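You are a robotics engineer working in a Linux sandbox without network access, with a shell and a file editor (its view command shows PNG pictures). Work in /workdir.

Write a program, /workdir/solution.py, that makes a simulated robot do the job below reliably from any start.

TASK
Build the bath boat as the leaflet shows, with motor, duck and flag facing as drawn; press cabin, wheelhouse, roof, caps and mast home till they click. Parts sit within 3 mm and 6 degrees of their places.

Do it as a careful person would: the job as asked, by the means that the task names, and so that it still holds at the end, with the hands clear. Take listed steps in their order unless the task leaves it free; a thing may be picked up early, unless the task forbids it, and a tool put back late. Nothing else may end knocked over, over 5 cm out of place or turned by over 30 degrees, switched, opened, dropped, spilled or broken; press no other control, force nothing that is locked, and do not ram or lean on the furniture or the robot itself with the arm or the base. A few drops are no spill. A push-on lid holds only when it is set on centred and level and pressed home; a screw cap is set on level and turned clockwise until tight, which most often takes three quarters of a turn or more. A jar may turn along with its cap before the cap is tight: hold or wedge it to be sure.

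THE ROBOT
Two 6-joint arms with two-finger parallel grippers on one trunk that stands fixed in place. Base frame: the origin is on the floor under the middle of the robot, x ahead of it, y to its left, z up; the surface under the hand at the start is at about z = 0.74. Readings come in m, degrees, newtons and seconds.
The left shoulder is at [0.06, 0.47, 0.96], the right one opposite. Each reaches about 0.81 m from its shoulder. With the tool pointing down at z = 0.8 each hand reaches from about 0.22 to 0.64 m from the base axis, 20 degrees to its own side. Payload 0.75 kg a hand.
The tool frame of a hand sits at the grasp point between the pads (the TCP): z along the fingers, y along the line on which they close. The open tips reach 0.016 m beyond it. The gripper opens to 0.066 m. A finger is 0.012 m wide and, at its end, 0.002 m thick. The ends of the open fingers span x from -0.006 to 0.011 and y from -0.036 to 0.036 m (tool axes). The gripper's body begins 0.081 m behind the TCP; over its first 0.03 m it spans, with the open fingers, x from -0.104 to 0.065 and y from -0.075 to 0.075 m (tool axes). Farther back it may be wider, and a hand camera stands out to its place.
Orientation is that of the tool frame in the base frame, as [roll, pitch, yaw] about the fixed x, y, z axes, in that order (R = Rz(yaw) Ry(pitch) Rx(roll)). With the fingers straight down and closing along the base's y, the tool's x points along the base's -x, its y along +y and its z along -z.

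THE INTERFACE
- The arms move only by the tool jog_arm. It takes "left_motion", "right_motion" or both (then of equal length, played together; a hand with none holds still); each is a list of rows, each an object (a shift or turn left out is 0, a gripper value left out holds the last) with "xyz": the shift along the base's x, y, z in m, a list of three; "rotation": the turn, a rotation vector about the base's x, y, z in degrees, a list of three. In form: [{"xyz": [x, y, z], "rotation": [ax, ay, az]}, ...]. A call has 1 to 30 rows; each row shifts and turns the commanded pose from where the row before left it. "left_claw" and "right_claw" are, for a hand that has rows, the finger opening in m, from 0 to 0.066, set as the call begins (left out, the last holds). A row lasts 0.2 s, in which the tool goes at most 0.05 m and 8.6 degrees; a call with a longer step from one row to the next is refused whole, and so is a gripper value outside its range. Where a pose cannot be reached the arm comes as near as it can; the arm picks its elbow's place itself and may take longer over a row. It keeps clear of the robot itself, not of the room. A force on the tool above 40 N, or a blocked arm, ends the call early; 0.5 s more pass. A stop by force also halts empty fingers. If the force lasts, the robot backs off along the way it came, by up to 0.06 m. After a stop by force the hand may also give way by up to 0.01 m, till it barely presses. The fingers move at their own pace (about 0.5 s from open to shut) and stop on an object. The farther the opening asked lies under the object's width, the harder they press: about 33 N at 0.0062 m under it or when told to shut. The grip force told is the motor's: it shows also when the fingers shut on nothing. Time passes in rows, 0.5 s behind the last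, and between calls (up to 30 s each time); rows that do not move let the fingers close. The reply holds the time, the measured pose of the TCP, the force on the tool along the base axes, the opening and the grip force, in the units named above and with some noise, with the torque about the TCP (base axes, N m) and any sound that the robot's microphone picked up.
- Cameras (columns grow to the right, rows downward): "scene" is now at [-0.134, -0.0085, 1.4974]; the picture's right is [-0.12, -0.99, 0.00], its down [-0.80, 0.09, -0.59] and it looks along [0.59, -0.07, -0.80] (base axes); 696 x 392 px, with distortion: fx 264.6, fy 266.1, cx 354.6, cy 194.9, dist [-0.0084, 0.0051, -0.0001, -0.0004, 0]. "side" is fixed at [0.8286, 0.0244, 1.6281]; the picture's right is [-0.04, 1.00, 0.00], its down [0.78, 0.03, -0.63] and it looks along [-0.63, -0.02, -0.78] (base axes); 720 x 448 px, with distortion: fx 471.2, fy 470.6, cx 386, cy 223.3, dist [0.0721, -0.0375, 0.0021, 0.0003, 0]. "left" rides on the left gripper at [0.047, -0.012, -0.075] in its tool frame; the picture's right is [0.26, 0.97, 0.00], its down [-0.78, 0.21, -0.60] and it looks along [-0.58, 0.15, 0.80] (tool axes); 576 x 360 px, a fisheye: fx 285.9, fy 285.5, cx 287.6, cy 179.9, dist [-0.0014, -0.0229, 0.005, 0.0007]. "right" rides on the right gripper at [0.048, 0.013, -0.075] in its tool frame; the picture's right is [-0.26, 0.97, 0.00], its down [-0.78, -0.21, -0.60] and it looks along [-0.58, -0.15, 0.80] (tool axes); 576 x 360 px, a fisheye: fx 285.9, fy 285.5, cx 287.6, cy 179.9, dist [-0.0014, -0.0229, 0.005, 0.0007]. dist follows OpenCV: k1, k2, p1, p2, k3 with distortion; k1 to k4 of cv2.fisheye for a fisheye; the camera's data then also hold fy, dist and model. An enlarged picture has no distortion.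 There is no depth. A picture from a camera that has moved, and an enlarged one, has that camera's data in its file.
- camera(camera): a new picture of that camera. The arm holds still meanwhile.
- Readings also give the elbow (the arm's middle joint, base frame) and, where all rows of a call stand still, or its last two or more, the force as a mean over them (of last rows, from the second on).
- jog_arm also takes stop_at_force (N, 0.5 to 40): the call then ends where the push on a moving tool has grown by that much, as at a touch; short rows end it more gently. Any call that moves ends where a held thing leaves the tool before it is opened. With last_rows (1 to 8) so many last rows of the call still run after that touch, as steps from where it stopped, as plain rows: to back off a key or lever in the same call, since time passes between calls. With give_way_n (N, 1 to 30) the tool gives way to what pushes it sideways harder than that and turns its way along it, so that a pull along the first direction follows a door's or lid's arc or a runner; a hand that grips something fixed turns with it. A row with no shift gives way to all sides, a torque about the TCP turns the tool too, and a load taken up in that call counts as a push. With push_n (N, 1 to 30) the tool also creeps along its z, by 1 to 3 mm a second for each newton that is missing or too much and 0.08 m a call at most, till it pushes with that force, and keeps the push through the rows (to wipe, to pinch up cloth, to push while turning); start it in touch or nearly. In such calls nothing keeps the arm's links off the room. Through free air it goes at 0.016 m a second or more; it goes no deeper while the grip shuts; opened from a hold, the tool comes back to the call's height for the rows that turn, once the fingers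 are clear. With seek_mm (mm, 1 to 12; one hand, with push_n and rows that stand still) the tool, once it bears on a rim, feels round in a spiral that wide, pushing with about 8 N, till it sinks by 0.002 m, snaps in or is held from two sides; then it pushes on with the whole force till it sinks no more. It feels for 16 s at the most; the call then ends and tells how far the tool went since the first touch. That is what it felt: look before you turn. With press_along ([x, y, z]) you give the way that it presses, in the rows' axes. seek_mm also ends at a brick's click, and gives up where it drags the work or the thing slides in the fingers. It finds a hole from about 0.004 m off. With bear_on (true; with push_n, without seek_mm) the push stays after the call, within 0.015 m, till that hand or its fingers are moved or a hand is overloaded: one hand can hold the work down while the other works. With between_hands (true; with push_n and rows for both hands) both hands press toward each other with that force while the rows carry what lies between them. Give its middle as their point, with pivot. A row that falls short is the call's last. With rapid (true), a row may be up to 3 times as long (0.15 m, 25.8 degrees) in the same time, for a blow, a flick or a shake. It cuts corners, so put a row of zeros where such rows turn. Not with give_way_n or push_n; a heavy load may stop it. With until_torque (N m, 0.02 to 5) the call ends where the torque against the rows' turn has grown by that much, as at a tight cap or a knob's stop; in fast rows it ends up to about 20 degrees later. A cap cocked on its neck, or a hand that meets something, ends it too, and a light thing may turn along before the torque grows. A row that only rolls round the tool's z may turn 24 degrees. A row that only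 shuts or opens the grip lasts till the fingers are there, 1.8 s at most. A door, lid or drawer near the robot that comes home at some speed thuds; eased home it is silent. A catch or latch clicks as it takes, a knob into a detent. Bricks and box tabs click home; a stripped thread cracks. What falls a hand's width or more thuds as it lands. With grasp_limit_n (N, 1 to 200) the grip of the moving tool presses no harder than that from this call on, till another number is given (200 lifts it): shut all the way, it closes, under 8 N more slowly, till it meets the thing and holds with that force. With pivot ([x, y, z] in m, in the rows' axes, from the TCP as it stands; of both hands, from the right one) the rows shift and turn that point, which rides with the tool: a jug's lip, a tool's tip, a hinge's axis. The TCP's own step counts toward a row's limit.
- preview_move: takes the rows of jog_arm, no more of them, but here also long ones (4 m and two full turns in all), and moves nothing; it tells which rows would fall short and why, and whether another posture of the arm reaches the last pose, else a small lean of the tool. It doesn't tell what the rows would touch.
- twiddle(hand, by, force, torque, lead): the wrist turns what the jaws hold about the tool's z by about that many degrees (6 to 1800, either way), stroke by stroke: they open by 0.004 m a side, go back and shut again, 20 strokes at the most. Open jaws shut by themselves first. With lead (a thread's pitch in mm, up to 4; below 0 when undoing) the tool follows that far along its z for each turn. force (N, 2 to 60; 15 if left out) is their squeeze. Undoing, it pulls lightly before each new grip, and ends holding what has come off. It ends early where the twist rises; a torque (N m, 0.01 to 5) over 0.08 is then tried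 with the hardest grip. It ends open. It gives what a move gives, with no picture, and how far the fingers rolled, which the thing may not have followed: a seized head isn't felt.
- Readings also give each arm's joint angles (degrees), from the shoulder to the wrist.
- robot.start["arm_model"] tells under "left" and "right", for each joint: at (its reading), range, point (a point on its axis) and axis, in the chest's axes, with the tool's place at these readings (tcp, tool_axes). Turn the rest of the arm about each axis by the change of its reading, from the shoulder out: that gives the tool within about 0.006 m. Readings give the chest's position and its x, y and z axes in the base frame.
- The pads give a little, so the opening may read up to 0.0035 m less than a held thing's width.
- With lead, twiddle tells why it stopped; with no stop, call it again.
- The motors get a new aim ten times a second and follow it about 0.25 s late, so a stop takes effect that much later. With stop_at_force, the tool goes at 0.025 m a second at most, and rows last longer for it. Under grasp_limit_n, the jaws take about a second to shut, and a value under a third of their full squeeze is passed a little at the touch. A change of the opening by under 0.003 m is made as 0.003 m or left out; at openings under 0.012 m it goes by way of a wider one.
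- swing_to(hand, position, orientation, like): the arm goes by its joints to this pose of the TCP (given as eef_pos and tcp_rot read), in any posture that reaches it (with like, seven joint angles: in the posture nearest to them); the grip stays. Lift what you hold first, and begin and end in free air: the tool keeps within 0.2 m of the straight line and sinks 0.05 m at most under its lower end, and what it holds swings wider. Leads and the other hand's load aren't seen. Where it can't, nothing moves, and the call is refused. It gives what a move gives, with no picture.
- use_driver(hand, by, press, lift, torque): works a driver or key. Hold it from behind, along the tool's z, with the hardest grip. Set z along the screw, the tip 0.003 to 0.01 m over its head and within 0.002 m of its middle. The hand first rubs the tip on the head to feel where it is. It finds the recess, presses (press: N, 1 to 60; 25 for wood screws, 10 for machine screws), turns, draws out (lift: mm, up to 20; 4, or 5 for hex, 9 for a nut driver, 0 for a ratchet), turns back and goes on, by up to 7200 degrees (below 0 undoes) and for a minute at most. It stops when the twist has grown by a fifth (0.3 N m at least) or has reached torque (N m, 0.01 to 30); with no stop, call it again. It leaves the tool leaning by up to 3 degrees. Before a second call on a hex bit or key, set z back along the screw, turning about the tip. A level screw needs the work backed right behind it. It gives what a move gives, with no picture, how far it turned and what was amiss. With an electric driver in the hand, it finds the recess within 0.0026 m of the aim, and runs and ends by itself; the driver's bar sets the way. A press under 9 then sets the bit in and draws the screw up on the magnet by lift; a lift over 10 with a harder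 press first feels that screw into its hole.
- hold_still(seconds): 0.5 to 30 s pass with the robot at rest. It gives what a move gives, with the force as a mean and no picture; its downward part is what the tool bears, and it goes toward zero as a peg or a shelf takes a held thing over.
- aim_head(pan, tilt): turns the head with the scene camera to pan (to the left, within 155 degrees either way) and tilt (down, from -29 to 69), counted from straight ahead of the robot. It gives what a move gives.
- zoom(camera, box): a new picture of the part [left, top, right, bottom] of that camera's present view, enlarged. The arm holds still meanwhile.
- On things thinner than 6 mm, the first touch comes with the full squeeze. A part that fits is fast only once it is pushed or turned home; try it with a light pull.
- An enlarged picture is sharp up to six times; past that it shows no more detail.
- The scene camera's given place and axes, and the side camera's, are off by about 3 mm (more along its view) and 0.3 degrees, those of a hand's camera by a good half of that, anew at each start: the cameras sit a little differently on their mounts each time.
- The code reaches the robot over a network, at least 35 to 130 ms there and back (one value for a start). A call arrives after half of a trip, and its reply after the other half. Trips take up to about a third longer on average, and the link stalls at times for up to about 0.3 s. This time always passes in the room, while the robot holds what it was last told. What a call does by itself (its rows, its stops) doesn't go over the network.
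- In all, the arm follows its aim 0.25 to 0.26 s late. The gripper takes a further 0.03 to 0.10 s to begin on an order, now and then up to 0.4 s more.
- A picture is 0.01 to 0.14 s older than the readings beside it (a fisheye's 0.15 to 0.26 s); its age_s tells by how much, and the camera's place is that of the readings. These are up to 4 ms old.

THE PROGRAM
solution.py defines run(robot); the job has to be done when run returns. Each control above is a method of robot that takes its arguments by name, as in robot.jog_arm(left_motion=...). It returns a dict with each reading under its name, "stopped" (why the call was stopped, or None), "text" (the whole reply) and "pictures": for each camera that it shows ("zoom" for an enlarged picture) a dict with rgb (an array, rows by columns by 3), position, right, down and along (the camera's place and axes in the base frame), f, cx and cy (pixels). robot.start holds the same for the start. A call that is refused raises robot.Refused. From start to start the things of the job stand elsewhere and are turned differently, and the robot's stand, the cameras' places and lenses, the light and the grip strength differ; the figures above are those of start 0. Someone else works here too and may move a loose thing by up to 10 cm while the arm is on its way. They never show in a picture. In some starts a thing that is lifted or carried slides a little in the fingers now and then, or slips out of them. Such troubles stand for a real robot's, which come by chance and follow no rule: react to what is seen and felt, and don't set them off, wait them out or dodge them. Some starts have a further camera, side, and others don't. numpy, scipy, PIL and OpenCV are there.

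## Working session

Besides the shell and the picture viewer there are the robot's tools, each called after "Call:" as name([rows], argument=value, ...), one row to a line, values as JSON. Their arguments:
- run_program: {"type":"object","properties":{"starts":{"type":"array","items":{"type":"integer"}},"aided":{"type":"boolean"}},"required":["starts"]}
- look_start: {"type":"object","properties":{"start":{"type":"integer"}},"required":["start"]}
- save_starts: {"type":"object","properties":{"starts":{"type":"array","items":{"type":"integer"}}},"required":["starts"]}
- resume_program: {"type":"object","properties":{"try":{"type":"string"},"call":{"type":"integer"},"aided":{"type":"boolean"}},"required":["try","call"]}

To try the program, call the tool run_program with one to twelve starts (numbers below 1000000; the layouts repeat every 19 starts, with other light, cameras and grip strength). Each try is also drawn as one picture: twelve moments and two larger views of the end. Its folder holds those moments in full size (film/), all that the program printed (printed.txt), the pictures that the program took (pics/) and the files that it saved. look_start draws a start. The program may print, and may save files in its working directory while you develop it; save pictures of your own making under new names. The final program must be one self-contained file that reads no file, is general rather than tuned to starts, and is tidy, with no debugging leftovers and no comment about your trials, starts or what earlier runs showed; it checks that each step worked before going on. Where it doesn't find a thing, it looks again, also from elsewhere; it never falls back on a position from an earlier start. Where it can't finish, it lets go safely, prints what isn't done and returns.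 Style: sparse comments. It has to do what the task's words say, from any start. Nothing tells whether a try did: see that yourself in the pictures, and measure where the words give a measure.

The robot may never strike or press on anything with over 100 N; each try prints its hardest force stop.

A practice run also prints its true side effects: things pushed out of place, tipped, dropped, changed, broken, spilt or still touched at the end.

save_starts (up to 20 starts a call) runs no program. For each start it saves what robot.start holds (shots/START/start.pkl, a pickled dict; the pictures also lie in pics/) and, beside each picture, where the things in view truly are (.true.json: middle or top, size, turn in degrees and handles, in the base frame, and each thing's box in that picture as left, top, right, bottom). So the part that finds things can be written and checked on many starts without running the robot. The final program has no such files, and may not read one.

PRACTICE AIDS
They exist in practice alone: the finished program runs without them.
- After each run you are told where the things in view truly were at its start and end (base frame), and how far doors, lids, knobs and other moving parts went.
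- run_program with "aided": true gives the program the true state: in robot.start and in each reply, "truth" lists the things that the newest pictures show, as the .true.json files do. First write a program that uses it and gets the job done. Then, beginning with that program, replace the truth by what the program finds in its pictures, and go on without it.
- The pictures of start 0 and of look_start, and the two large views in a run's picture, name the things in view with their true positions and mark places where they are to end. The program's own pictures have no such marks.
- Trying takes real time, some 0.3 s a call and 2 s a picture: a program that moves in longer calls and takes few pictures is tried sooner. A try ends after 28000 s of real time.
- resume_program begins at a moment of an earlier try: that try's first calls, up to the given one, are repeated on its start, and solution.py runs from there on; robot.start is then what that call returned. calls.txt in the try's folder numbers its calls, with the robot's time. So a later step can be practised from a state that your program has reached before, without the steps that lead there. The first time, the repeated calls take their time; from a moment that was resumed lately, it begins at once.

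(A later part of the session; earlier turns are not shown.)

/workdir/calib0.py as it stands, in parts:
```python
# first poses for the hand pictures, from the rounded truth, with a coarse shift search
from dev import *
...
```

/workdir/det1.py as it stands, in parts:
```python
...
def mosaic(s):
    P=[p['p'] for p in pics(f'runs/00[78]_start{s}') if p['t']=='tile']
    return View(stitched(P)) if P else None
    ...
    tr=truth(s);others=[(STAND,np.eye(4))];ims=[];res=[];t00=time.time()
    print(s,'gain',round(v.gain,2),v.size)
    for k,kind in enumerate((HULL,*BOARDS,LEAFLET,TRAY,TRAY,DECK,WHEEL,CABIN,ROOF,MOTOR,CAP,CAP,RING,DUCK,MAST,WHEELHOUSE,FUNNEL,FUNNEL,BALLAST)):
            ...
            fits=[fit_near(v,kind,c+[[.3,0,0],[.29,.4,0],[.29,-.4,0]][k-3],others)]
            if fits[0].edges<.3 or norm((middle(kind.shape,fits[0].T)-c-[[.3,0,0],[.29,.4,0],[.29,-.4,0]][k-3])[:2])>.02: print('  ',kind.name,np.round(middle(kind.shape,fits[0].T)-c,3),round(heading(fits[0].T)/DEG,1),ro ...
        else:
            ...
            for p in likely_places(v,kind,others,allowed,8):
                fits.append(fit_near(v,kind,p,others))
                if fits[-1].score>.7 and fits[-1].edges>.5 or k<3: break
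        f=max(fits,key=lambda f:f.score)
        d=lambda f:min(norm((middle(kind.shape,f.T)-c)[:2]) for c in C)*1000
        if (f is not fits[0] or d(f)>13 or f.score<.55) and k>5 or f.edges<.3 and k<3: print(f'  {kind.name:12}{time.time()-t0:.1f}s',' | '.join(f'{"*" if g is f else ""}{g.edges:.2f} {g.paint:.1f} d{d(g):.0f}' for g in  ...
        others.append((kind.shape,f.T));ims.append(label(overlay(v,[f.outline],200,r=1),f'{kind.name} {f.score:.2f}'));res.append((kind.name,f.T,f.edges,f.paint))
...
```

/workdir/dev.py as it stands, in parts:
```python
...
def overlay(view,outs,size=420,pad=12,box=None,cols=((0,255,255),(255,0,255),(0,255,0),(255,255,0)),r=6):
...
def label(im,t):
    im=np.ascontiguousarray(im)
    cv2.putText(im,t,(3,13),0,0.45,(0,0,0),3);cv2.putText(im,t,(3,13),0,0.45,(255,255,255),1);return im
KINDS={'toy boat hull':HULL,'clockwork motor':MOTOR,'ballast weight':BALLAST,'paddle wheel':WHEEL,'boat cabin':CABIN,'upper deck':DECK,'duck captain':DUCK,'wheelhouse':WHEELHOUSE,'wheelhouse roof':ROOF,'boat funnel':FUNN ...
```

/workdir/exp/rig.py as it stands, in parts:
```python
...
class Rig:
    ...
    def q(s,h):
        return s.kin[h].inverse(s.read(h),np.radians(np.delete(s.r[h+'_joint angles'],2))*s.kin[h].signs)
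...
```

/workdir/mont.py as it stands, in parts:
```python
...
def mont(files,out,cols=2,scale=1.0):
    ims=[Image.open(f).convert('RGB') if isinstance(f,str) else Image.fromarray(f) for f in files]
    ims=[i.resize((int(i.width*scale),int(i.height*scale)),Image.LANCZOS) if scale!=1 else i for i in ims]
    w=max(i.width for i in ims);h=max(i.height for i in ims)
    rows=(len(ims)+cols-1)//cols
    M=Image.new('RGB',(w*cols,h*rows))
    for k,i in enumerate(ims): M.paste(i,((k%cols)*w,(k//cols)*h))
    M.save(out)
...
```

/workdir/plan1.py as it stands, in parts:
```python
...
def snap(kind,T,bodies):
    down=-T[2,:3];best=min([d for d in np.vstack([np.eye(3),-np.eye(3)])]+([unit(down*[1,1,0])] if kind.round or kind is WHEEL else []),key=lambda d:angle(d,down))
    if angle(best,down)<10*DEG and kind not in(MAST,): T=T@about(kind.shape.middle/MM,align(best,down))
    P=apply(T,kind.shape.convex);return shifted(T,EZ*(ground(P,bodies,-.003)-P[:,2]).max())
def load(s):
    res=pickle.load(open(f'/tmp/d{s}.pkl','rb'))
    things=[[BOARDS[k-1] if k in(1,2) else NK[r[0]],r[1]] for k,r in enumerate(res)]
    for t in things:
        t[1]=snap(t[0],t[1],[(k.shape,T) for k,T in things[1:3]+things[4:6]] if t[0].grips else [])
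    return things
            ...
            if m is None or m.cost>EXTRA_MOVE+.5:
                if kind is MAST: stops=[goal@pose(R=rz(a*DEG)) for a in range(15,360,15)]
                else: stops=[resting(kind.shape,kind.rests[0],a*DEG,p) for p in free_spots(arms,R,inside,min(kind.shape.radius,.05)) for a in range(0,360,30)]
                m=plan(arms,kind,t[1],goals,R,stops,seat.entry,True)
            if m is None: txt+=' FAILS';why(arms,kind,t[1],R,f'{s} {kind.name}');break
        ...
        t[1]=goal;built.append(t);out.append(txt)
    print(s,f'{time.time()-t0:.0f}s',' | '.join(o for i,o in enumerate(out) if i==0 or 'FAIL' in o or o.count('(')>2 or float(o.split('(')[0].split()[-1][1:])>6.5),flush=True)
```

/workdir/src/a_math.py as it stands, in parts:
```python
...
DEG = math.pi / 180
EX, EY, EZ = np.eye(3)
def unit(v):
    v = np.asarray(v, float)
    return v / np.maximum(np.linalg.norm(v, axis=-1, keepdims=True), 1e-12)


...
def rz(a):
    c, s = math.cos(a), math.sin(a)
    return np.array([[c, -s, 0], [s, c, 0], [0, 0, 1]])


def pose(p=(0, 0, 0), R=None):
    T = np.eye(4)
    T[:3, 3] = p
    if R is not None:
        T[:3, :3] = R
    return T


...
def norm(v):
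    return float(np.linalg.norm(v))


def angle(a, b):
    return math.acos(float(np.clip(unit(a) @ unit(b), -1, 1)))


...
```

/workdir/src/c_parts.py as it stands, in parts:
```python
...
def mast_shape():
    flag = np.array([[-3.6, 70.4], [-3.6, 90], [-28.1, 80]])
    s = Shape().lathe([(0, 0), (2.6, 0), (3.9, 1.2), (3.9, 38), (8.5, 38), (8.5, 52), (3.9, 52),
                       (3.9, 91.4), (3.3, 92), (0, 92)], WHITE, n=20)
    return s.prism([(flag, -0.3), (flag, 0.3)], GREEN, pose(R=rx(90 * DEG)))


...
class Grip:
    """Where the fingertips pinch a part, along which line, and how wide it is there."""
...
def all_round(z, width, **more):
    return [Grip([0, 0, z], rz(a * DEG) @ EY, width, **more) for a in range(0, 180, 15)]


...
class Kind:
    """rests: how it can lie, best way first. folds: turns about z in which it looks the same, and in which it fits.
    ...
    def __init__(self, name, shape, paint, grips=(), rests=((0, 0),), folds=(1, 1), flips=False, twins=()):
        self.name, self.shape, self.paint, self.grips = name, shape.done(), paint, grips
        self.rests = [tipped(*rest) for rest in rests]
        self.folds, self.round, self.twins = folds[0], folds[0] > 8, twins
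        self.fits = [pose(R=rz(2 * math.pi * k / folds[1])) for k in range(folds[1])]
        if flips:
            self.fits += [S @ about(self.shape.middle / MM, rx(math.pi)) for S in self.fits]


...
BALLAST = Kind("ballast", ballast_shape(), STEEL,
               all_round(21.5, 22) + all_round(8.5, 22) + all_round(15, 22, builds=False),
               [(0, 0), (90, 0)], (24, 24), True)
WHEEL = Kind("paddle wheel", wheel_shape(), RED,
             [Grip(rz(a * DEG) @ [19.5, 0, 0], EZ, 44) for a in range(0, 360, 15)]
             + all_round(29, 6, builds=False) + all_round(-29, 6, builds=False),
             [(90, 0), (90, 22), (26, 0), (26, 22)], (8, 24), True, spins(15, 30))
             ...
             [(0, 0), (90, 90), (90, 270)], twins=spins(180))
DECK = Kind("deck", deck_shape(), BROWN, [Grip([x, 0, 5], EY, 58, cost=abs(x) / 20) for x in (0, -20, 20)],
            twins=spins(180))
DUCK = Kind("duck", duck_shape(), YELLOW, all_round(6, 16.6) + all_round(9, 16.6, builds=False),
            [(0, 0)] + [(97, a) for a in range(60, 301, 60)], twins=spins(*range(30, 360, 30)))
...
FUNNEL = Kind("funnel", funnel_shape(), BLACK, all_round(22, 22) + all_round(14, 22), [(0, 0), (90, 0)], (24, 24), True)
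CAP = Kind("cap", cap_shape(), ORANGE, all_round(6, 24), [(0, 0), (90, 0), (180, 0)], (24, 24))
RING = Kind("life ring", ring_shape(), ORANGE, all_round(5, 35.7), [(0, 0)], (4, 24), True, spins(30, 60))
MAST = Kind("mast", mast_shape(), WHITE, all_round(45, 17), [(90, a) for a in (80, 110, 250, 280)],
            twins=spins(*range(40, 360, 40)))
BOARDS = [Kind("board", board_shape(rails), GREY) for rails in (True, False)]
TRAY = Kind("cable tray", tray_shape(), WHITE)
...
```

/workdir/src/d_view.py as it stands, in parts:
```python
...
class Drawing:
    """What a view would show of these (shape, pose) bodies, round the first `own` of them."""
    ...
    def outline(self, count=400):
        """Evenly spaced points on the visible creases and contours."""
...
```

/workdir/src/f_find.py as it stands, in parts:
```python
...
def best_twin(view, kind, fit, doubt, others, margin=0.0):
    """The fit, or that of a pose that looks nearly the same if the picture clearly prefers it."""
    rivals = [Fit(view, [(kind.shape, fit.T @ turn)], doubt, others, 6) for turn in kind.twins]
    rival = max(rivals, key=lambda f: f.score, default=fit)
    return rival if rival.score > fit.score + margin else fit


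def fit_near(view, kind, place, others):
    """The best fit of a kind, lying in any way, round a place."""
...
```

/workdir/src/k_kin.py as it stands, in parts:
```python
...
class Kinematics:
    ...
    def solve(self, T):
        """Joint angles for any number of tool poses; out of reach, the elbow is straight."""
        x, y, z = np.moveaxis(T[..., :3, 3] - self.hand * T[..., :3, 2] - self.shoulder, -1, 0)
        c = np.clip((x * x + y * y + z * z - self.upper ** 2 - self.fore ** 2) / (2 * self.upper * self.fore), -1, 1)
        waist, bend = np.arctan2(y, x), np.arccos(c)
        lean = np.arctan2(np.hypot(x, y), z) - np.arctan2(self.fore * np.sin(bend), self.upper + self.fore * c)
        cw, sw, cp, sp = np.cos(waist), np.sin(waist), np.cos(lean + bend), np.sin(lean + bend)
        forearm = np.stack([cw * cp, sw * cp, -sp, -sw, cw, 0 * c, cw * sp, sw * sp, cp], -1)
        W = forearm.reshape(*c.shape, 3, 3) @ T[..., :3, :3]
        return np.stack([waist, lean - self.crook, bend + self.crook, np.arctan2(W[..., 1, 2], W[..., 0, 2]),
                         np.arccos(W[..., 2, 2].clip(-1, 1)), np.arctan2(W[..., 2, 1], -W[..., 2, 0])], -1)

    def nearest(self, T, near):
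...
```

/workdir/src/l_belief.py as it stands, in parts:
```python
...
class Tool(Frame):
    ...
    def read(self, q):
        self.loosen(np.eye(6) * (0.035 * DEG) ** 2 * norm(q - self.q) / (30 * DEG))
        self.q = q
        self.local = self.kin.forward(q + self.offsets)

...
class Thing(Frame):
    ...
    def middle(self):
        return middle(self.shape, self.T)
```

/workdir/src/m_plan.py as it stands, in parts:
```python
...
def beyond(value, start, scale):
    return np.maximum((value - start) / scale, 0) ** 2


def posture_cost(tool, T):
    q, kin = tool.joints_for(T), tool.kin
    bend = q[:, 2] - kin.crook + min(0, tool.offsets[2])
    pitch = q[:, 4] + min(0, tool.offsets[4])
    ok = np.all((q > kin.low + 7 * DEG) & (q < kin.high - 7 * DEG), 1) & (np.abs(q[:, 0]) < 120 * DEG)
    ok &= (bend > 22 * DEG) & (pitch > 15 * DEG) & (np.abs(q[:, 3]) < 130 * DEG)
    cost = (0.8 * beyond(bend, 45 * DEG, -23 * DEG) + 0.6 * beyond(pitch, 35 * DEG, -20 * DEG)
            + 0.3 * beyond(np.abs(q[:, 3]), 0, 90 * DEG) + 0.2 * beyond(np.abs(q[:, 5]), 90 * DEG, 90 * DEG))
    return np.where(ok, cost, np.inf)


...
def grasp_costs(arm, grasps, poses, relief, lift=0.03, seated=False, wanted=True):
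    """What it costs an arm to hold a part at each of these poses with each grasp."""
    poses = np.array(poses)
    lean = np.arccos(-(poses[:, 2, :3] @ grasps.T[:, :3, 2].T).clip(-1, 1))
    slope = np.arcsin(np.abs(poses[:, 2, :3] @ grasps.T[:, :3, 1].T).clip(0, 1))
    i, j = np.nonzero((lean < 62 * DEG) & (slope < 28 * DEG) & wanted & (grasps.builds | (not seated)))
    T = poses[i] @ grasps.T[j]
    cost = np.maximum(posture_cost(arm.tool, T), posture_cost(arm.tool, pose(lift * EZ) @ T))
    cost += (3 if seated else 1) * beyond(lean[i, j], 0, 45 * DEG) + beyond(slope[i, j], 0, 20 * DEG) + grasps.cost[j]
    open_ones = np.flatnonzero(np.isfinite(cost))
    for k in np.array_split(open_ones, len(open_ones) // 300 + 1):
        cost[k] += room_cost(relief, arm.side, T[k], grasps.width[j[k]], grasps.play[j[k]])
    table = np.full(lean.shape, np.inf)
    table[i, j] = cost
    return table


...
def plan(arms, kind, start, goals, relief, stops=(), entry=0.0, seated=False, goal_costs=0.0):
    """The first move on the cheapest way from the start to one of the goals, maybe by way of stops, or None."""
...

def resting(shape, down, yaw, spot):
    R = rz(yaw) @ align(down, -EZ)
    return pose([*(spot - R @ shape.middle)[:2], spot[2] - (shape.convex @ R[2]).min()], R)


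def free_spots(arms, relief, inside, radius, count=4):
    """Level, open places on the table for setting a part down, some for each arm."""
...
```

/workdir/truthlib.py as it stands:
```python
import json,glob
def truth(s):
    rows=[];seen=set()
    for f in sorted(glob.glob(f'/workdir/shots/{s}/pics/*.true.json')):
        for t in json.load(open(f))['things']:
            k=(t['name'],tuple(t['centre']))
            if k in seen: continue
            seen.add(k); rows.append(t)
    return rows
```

View /tmp/a.png

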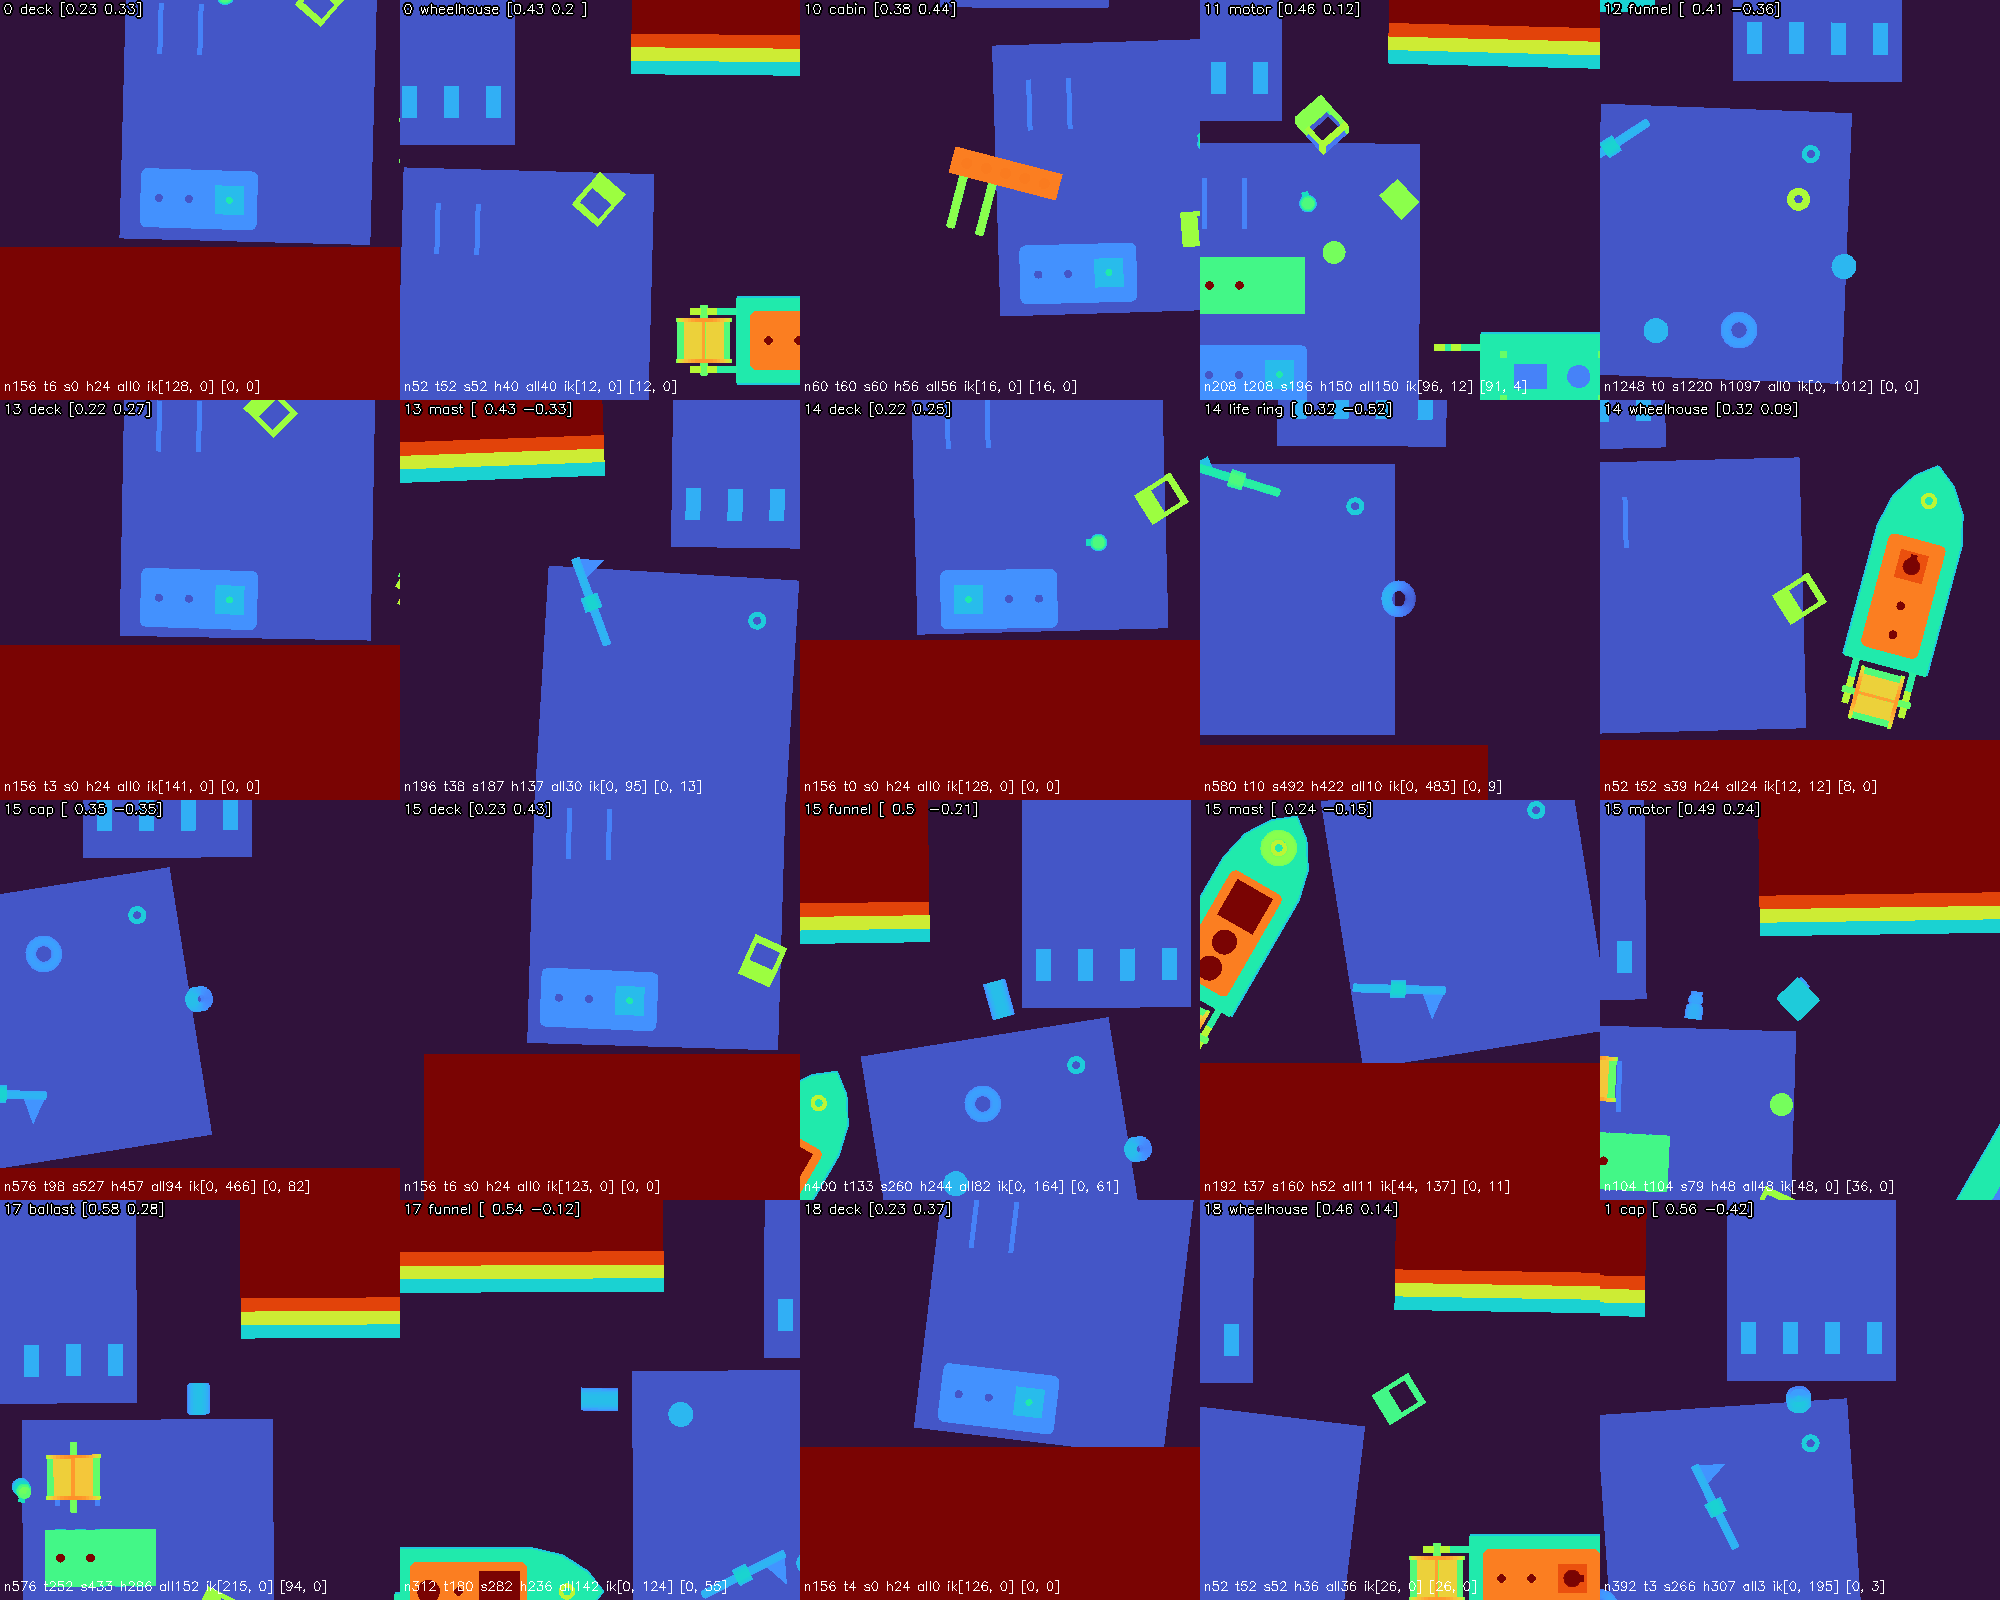

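```bash
cd /workdir; export OMP_NUM_THREADS=1 OPENBLAS_NUM_THREADS=1
python - <<'E'
p='src/k_kin.py';s=open(p).read()
s=s.replace('''        return np.stack([waist, lean - self.crook, bend + self.crook, np.arctan2(W[..., 1, 2], W[..., 0, 2]),
                         np.arccos(W[..., 2, 2].clip(-1, 1)), np.arctan2(W[..., 2, 1], -W[..., 2, 0])], -1)
''','''        way = np.where(W[..., 0, 2] < -0.3 * np.abs(W[..., 1, 2]), -1, 1)
        return np.stack([waist, lean - self.crook, bend + self.crook, np.arctan2(way * W[..., 1, 2], way * W[..., 0, 2]),
                         way * np.arccos(W[..., 2, 2].clip(-1, 1)), np.arctan2(way * W[..., 2, 1], -way * W[..., 2, 0])], -1)
''')
open(p,'w').write(s)
p='src/m_plan.py';s=open(p).read()
s=s.replace("pitch = q[:, 4] + min(0, tool.offsets[4])","pitch = np.minimum(np.abs(q[:, 4]), np.abs(q[:, 4] + tool.offsets[4]))")
s=s.replace("(pitch > 15 * DEG) & (np.abs(q[:, 3]) < 130 * DEG)","(pitch > 4 * DEG)")
s=s.replace("0.6 * beyond(pitch, 35 * DEG, -20 * DEG)","0.6 * beyond(pitch, 30 * DEG, -15 * DEG) + 0.5 * (q[:, 4] < 0)")
open(p,'w').write(s)
p='src/c_parts.py';s=open(p).read()
s=s.replace("""[Grip([x, 0, 5], EY, 58, cost=abs(x) / 20) for x in (0, -20, 20)],
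""","""[Grip([x, 0, 5], EY, 58, cost=abs(x) / 20) for x in (0, -20, 20)]
            + [Grip([30.7, 0, 19.3], rz(a * DEG) @ EX, 6, builds=False) for a in (0, -25, 25)],
""")
s=s.replace("all_round(6, 24), [(0, 0), (90, 0), (180, 0)], (24, 24))","all_round(6, 24) + all_round(9, 24, cost=0.3),\n           [(0, 0), (90, 0), (180, 0)], (24, 24))")
s=s.replace("all_round(5, 35.7), [(0, 0)]","all_round(5, 35.7) + all_round(6.3, 35.7, cost=1.0), [(0, 0)]")
open(p,'w').write(s)
p='det1.py';s=open(p).read()
s=s.replace("                fits.append(fit_near(v,kind,p,others))\n","                fits.append(fit_near(v,kind,p,others))\n                if k>5 and any(norm(middle(*o)-middle(kind.shape,fits[-1].T))<.012 for o in others[7:]): fits[-1].edges=0;fits[-1].paint=-4\n")
s=s.replace("if (f is not fits[0] or d(f)>13 or f.score<.55) and k>5","tilt=angle(f.T[:3,2],EZ)/DEG;tt=[t for t in tr if KINDS[t['name']] is kind]\n        if k>5:\n            tt=min(tt,key=lambda t:norm(t['centre']-f.T[:3,3]))['tilt']\n            if kind is WHEEL: tilt=abs(90-tilt);tt=min(abs(tt),abs(180-tt))\n            if kind in(BALLAST,FUNNEL,RING): tilt=min(tilt,180-tilt);tt=min(tt,180-tt)\n            if abs(tilt-tt)>10 and kind is not WHEEL: print('  TILT',kind.name,round(tilt),tt)\n        if (d(f)>14 or f.score<.55) and k>5")
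s=s.replace("    print(s,'gain',round(v.gain,2),v.size)","    print(s)").replace("            if fits[0].edges<.3 or norm(","            if fits[0].edges<.3 or 0 and norm(")
open('det1.py','w').write(s)
E
rm -f /tmp/why_*; (python det1.py 0 1 4 5 6 7 8 9 10; python plan1.py 0 1 4 5 6 7 8 9 10) > /tmp/a.txt 2>&1 & (python det1.py 2 3 11 12 13 14 15 17 18; python plan1.py 2 3 11 12 13 14 15 17 18) > /tmp/b.txt 2>&1; wait; cat /tmp/a.txt /tmp/b.txt; python -c "
from dev import *
F=sorted(glob.glob('/tmp/why_*'));print(len(F));mont([np.array(Image.open(f)) for f in F[:20]],'/tmp/a.png',5)"
```

```text
0
1
  wheelhouse  0.6s *0.44 0.7 d5 | 0.15 -0.5 d120 | 0.08 -0.9 d428 | 0.06 -0.2 d263
  TILT ballast 69 90
  ballast     0.9s *0.30 0.6 d6 | 0.17 0.7 d134 | 0.15 1.0 d498 | 0.23 0.8 d473 | 0.13 -0.2 d474
4
5
6
  ballast     0.9s *0.40 0.8 d5 | 0.23 0.8 d81 | 0.32 0.8 d171 | 0.15 0.9 d677 | 0.12 0.8 d687
7
8
9
10
  ballast     0.9s 0.21 0.7 d827 | 0.10 0.8 d801 | 0.19 0.6 d873 | *0.19 0.9 d819 | 0.23 0.1 d276
0 16s r [ 0.28 -0.01] -90 c3.6/3.5
1 18s r [ 0.33 -0.01] -90 c7.3/6.8 | motor FAILS
4 10s r [ 0.28 -0.03] -90 c5.0/4.9 | mast FAILS
5 6s l [0.33 0.  ] -90 c7.6/7.4 | motor FAILS | duck FAILS | mast r6.6(49,50) r0.0(0,0)
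6 5s l [0.28 0.  ] -90 c4.8/4.7 | motor FAILS
7 5s l [0.32 0.  ] -45 c5.5/5.4 | motor FAILS | mast FAILS
8 5s l [0.36 0.  ] -45 c10.8/10.7 | mast r6.9(31,60) r0.3(0,0)
9 12s r [ 0.33 -0.03] -135 c9.9/9.7 | motor FAILS | duck l9.3(44,60) l1.0(0,0) | wheelh FAILS
10 26s l [ 0.33 -0.01] -90 c7.4/7.0 | wheelh l7.5(50,40)
2
3
11
  TILT motor 179 0
  life ring   0.3s *0.34 0.5 d12 | 0.14 -0.8 d918 | 0.08 -2.1 d746 | 0.04 -2.6 d146
12
13
14
15
17
  TILT duck 18 0
  duck        0.6s *0.27 1.5 d8
18
  TILT motor 89 0
2 5s r [ 0.28 -0.04] -90 c8.5/8.4 | wheelh r7.6(40,50) r0.8(0,0)
3 5s l [0.3 0. ] -90 c4.7/4.6 | motor l7.0(50,40) l0.5(0,0) | mast FAILS
11 12s r [ 0.28 -0.04] -90 c8.5/8.4 | motor FAILS | funnel r8.9(58,50) r0.3(0,0)
12 4s l [0.3 0. ] -75 c5.2/4.2 | wheelh l7.6(54,40) l0.8(0,0)
13 6s r [ 0.33 -0.01] -30 c6.9/6.8 | mast FAILS
14 20s r [ 0.33 -0.01] -15 c7.6/7.4 | wheelh FAILS
15 15s l [0.33 0.  ] -15 c7.1/7.0 | motor FAILS | duck l8.4(35,60) l0.8(0,0) | funnel r8.2(42,50) | mast FAILS
17 26s l [0.34 0.  ] -90 c10.5/10.2 | wheelh l7.5(50,40) | funnel FAILS
18 8s r [ 0.28 -0.01] -90 c3.6/3.5 | wheelh FAILS
17
```

View /tmp/a.png

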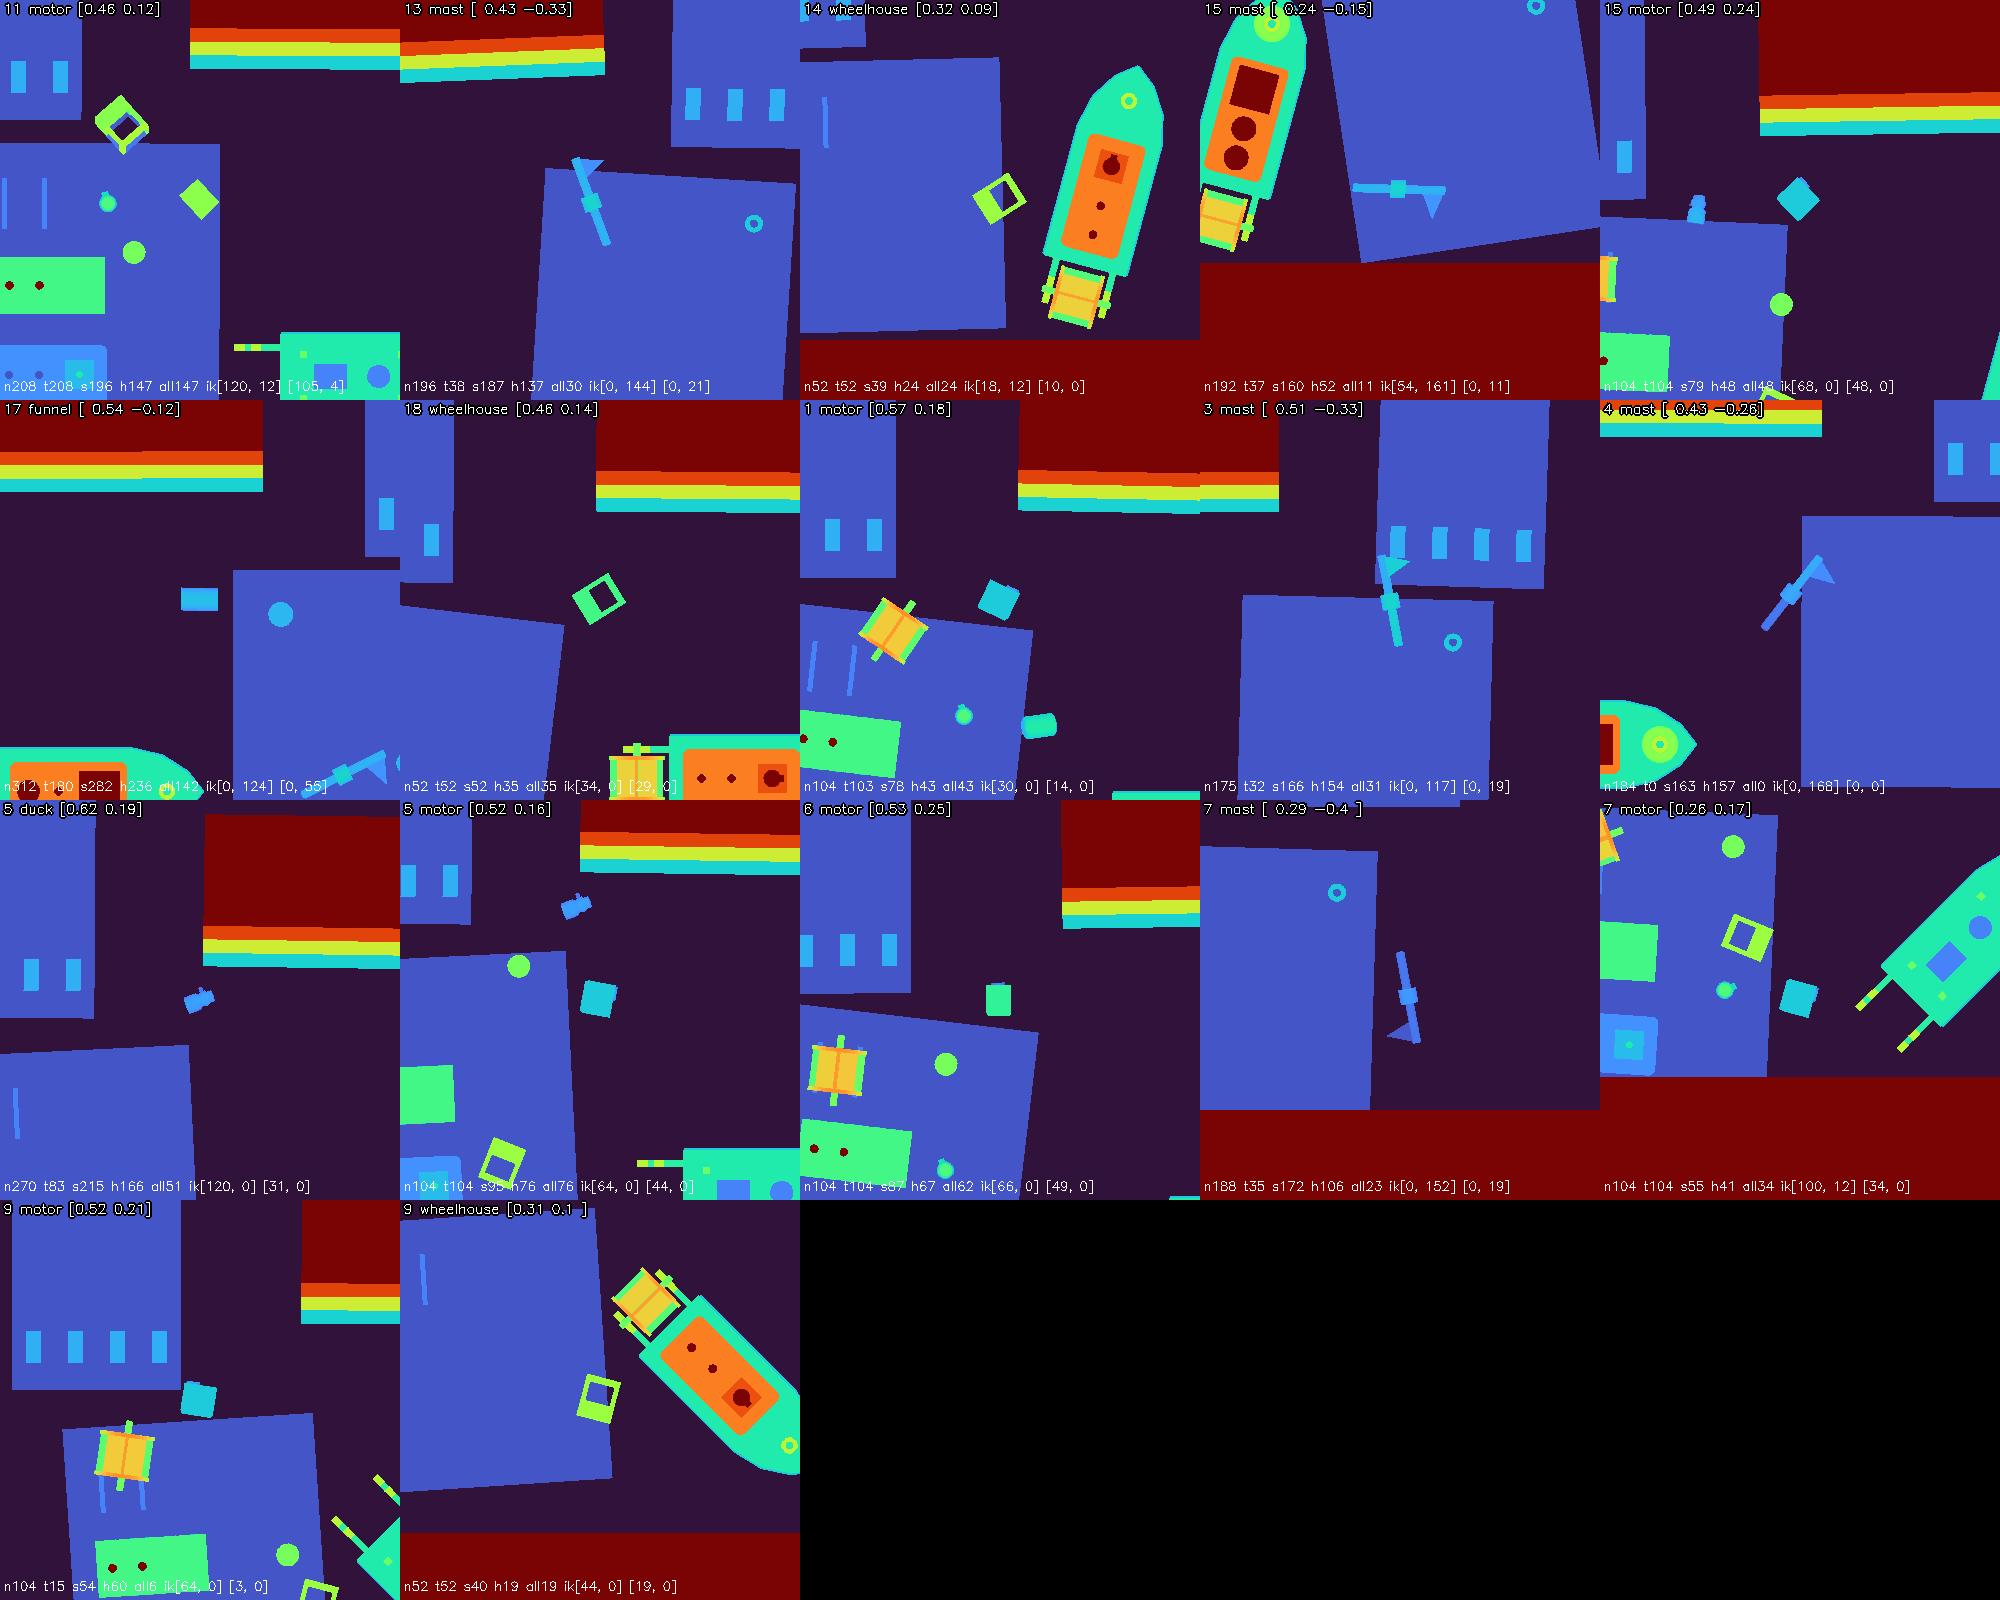

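```bash
cd /workdir; export OMP_NUM_THREADS=1 OPENBLAS_NUM_THREADS=1; cat > t.py <<'E'
from det1 import *
ims=[]
for s in range(19):
    v=mosaic(s)
    if v is None: continue
    res=pickle.load(open(f'/tmp/d{s}.pkl','rb'));r=[r for r in res if r[0]=='motor'][0]
    t=[t for t in truth(s) if 'motor' in t['name']][0]
    ims.append(label(overlay(v,[Drawing(v,[(MOTOR.shape,r[1])]).outline()],250,r=8),f'{s} {r[2]:.2f} {r[3]:.1f} t{t["tilt"]} {np.round(-r[1][2,:3],1)}'))
mont(ims,'/tmp/b.png',6)
E
python t.py
```

```text
(no output)
```

View /tmp/b.png

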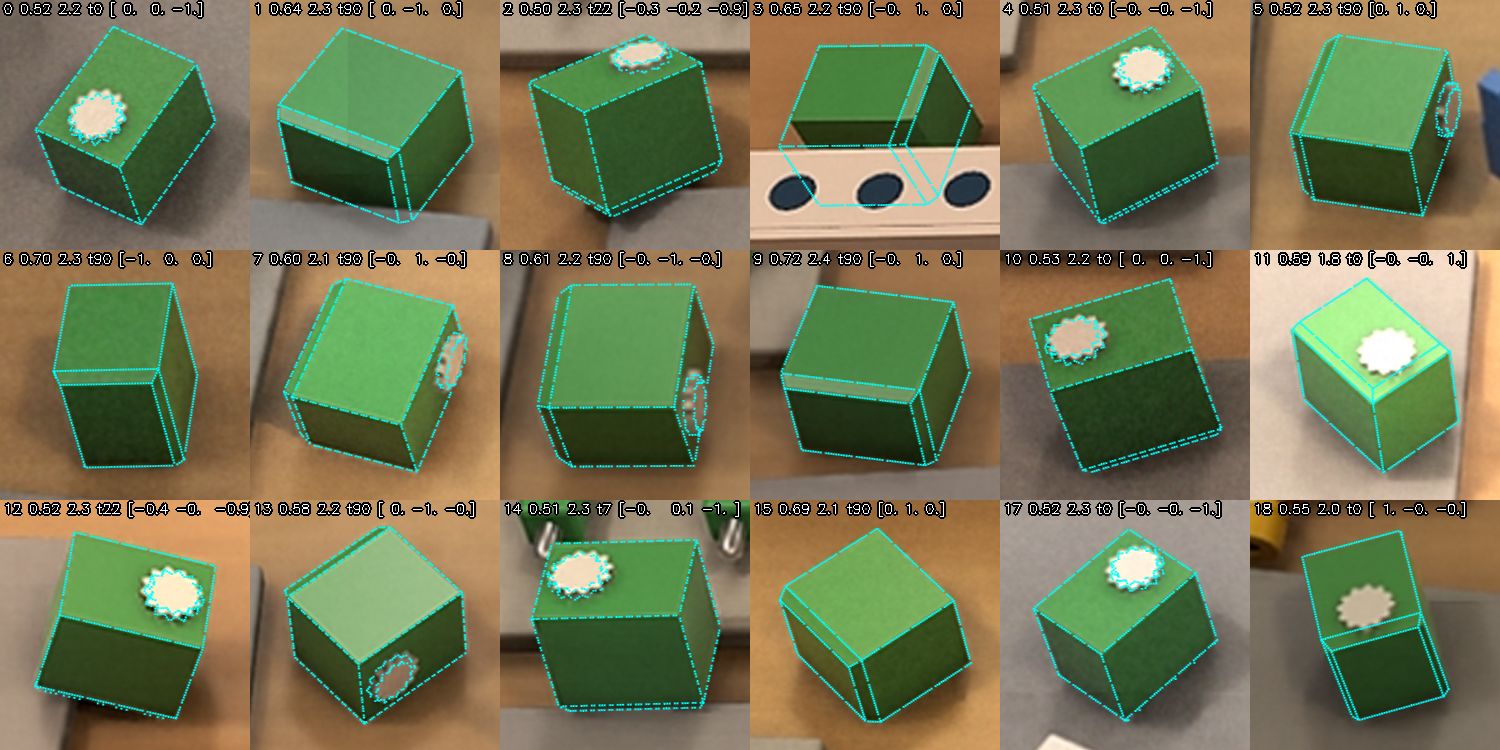

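```bash
cd /workdir; export OMP_NUM_THREADS=1 OPENBLAS_NUM_THREADS=1
python - <<'E'
import pickle,numpy as np
for s in range(19):
    st=pickle.load(open(f'shots/{s}/start.pkl','rb'));print(s,np.round(st['left_eef_pos'],2),np.round(st['right_eef_pos'],2),np.round(st['left_tcp_rot']),st['pictures']['left']['rgb'].shape[:2],st['pictures']['scene']['rgb'].shape[:2],round(st['pictures']['left']['f']))
p='src/c_parts.py';s=open(p).read()
s=s.replace("""        self.folds, self.round, self.twins = folds[0], folds[0] > 8, twins
""","""        self.folds, self.twins, self.rolls = folds[0], twins, len(grips) >= 12
""")
s=s.replace("""MAST = Kind("mast", mast_shape(), WHITE, all_round(45, 17), [(90, a) for a in (80, 110, 250, 280)],
            twins=""","""MAST = Kind("mast", mast_shape(), WHITE,
            all_round(45, 17) + [grip for z in (27, 61) for grip in all_round(z, 7.8, builds=False, cost=1.0)],
            [(90, a) for a in (80, 110, 250, 280)], twins=""")
open(p,'w').write(s)
p='src/f_find.py';s=open(p).read()
s=s.replace('''    rival = max(rivals, key=lambda f: f.score, default=fit)
    return rival if rival.score > fit.score + margin else fit
''','''    return max([fit, *rivals], key=lambda f: f.edges + 0.6 * f.paint + margin * (f is fit))
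''')
open(p,'w').write(s)
p='src/m_plan.py';s=open(p).read()
s=s.replace("(3 if seated else 1)","(5 if seated else 1)")
s=s.replace('''def resting(''','''def levelled(kind, down):
    """The nearest direction that points down when a part lies flat."""
    ways = [EZ, -EZ] + ([unit(down * [1, 1, 0])] if kind.rolls else [EX, -EX, EY, -EY])
    return max(ways, key=lambda way: way @ down)


def resting(''')
open(p,'w').write(s)
s=open('plan1.py').read()
s=s.replace("kind.round or kind is WHEEL","kind.rolls")
old=s[s.index("                if kind is MAST: stops"):s.index("                m=plan(arms,kind,t[1],goals,R,stops")]
s=s.replace(old,"""                downs=[] if kind is MAST else [kind.rests[0]];now=levelled(kind,-t[1][2,:3])
                if abs(now[2])<.5: downs.append(now)
                stops=[resting(kind.shape,d,a*DEG,p) for p in free_spots(arms,R,inside,min(kind.shape.radius,.05)) for a in range(0,360,30) for d in downs]
                if kind is MAST: stops+=[goal@pose(R=rz(a*DEG)) for a in range(15,360,15)]
""")
s=s.replace("or o.count('(')>2 or float(o.split('(')[0].split()[-1][1:])>6.5","or float(o.split('(')[0].split()[-1][1:])>8")
open('plan1.py','w').write(s)
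E
rm -f /tmp/why_*; (python plan1.py 1 4 5 6 7 9) > /tmp/a.txt 2>&1 & (python det1.py 11 18; python plan1.py 3 11 13 14 15 17 18) > /tmp/b.txt 2>&1; wait; cat /tmp/a.txt /tmp/b.txt
```

```text
0 [0.35 0.23 1.06] [ 0.28 -0.07  1.07] [180.  -1. 180.] (360, 576) (392, 696) 286
1 [0.33 0.12 1.04] [ 0.34 -0.11  1.02] [179.  -0. 180.] (360, 576) (392, 696) 286
2 [0.35 0.03 0.96] [ 0.35 -0.23  1.05] [179.  -0. 180.] (360, 576) (392, 696) 286
3 [0.36 0.21 1.06] [ 0.33 -0.13  1.  ] [180.  -0. 180.] (360, 576) (392, 696) 286
4 [0.28 0.09 1.08] [ 0.37 -0.19  1.  ] [179.  -0. 180.] (360, 576) (392, 696) 286
5 [0.39 0.23 1.02] [ 0.34 -0.11  1.  ] [180.  -1. 180.] (360, 576) (392, 696) 286
6 [0.43 0.26 1.01] [ 0.32 -0.15  1.01] [180.  -1. 180.] (360, 576) (392, 696) 286
7 [0.38 0.17 0.96] [ 0.27 -0.1   1.08] [ 179.   -0. -180.] (360, 576) (392, 696) 286
8 [0.35 0.23 1.06] [ 0.35 -0.06  0.99] [180.  -0. 180.] (360, 576) (392, 696) 286
9 [0.31 0.17 1.06] [ 0.33 -0.13  1.04] [180.  -0. 180.] (360, 576) (392, 696) 286
10 [0.35 0.23 1.04] [ 0.33 -0.12  1.01] [180.  -0. 180.] (360, 576) (392, 696) 286
11 [0.34 0.09 1.02] [ 0.36 -0.21  1.03] [179.  -0. 180.] (360, 576) (392, 696) 286
12 [0.36 0.22 0.99] [ 0.28 -0.06  1.07] [180.  -0. 180.] (360, 576) (392, 696) 286
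13 [0.28 0.05 1.05] [ 0.36 -0.21  1.01] [179.  -0. 180.] (360, 576) (392, 696) 286
14 [0.35 0.06 0.96] [ 0.35 -0.22  1.01] [180.  -0. 180.] (360, 576) (392, 696) 286
15 [0.4  0.26 1.06] [ 0.28 -0.08  1.06] [180.  -1. 180.] (360, 576) (392, 696) 286
16 [ 0.35 -0.01  0.96] [ 0.35 -0.34  0.99] [179.  -0. 180.] (360, 576) (392, 696) 286
17 [0.34 0.24 1.09] [ 0.34 -0.1   1.04] [180.  -0. 180.] (360, 576) (392, 696) 286
18 [0.34 0.11 1.  ] [ 0.37 -0.2   0.99] [179.  -0. 180.] (360, 576) (392, 696) 286
1 23s r [ 0.33 -0.01] -90 c7.3/6.8 | motor l8.4(10,10) l5.7(40,50) l0.5(0,0)
4 16s r [ 0.28 -0.03] -90 c5.0/4.9 | mast r11.2(10,7) r5.6(41,50) r0.0(0,0)
5 10s l [0.33 0.  ] -90 c7.6/7.4 | duck FAILS
6 7s l [0.28 0.  ] -90 c4.8/4.7
7 10s l [0.32 0.  ] -45 c5.5/5.4 | motor l8.4(0,0) l5.1(40,50) l0.5(0,0) | mast r9.1(6,6) r5.8(40,50) r0.0(0,0)
9 19s r [ 0.33 -0.03] -135 c9.9/9.7 | motor l11.0(10,10) l5.8(40,50) l0.5(0,0) | duck l9.1(39,60) l1.0(0,0) | wheelh l8.5(0,0) l6.0(40,50) l1.0(0,0)
11
  life ring   0.3s *0.34 0.5 d12 | 0.14 -0.8 d918 | 0.08 -2.1 d746 | 0.04 -2.6 d146
18
3 10s l [0.3 0. ] -90 c4.7/4.6 | mast r9.0(8,6) r5.7(40,50) r0.1(0,0)
11 23s r [ 0.28 -0.04] -90 c8.5/8.4
13 10s r [ 0.33 -0.01] -30 c6.9/6.8 | mast r8.1(4,4) r5.0(40,50) r0.3(0,0)
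14 24s r [ 0.33 -0.01] -15 c7.6/7.4 | wheelh l8.4(0,0) l5.9(40,50) l1.0(0,0)
15 28s l [0.33 0.  ] -15 c7.1/7.0 | duck l8.3(30,60) l0.8(0,0) | mast r9.5(9,9) r5.9(40,50) r0.3(10,10)
17 36s l [0.34 0.  ] -90 c10.5/10.2
18 11s r [ 0.28 -0.01] -90 c3.6/3.5 | wheelh l8.3(0,0) l5.8(40,50) l0.8(0,0)
```

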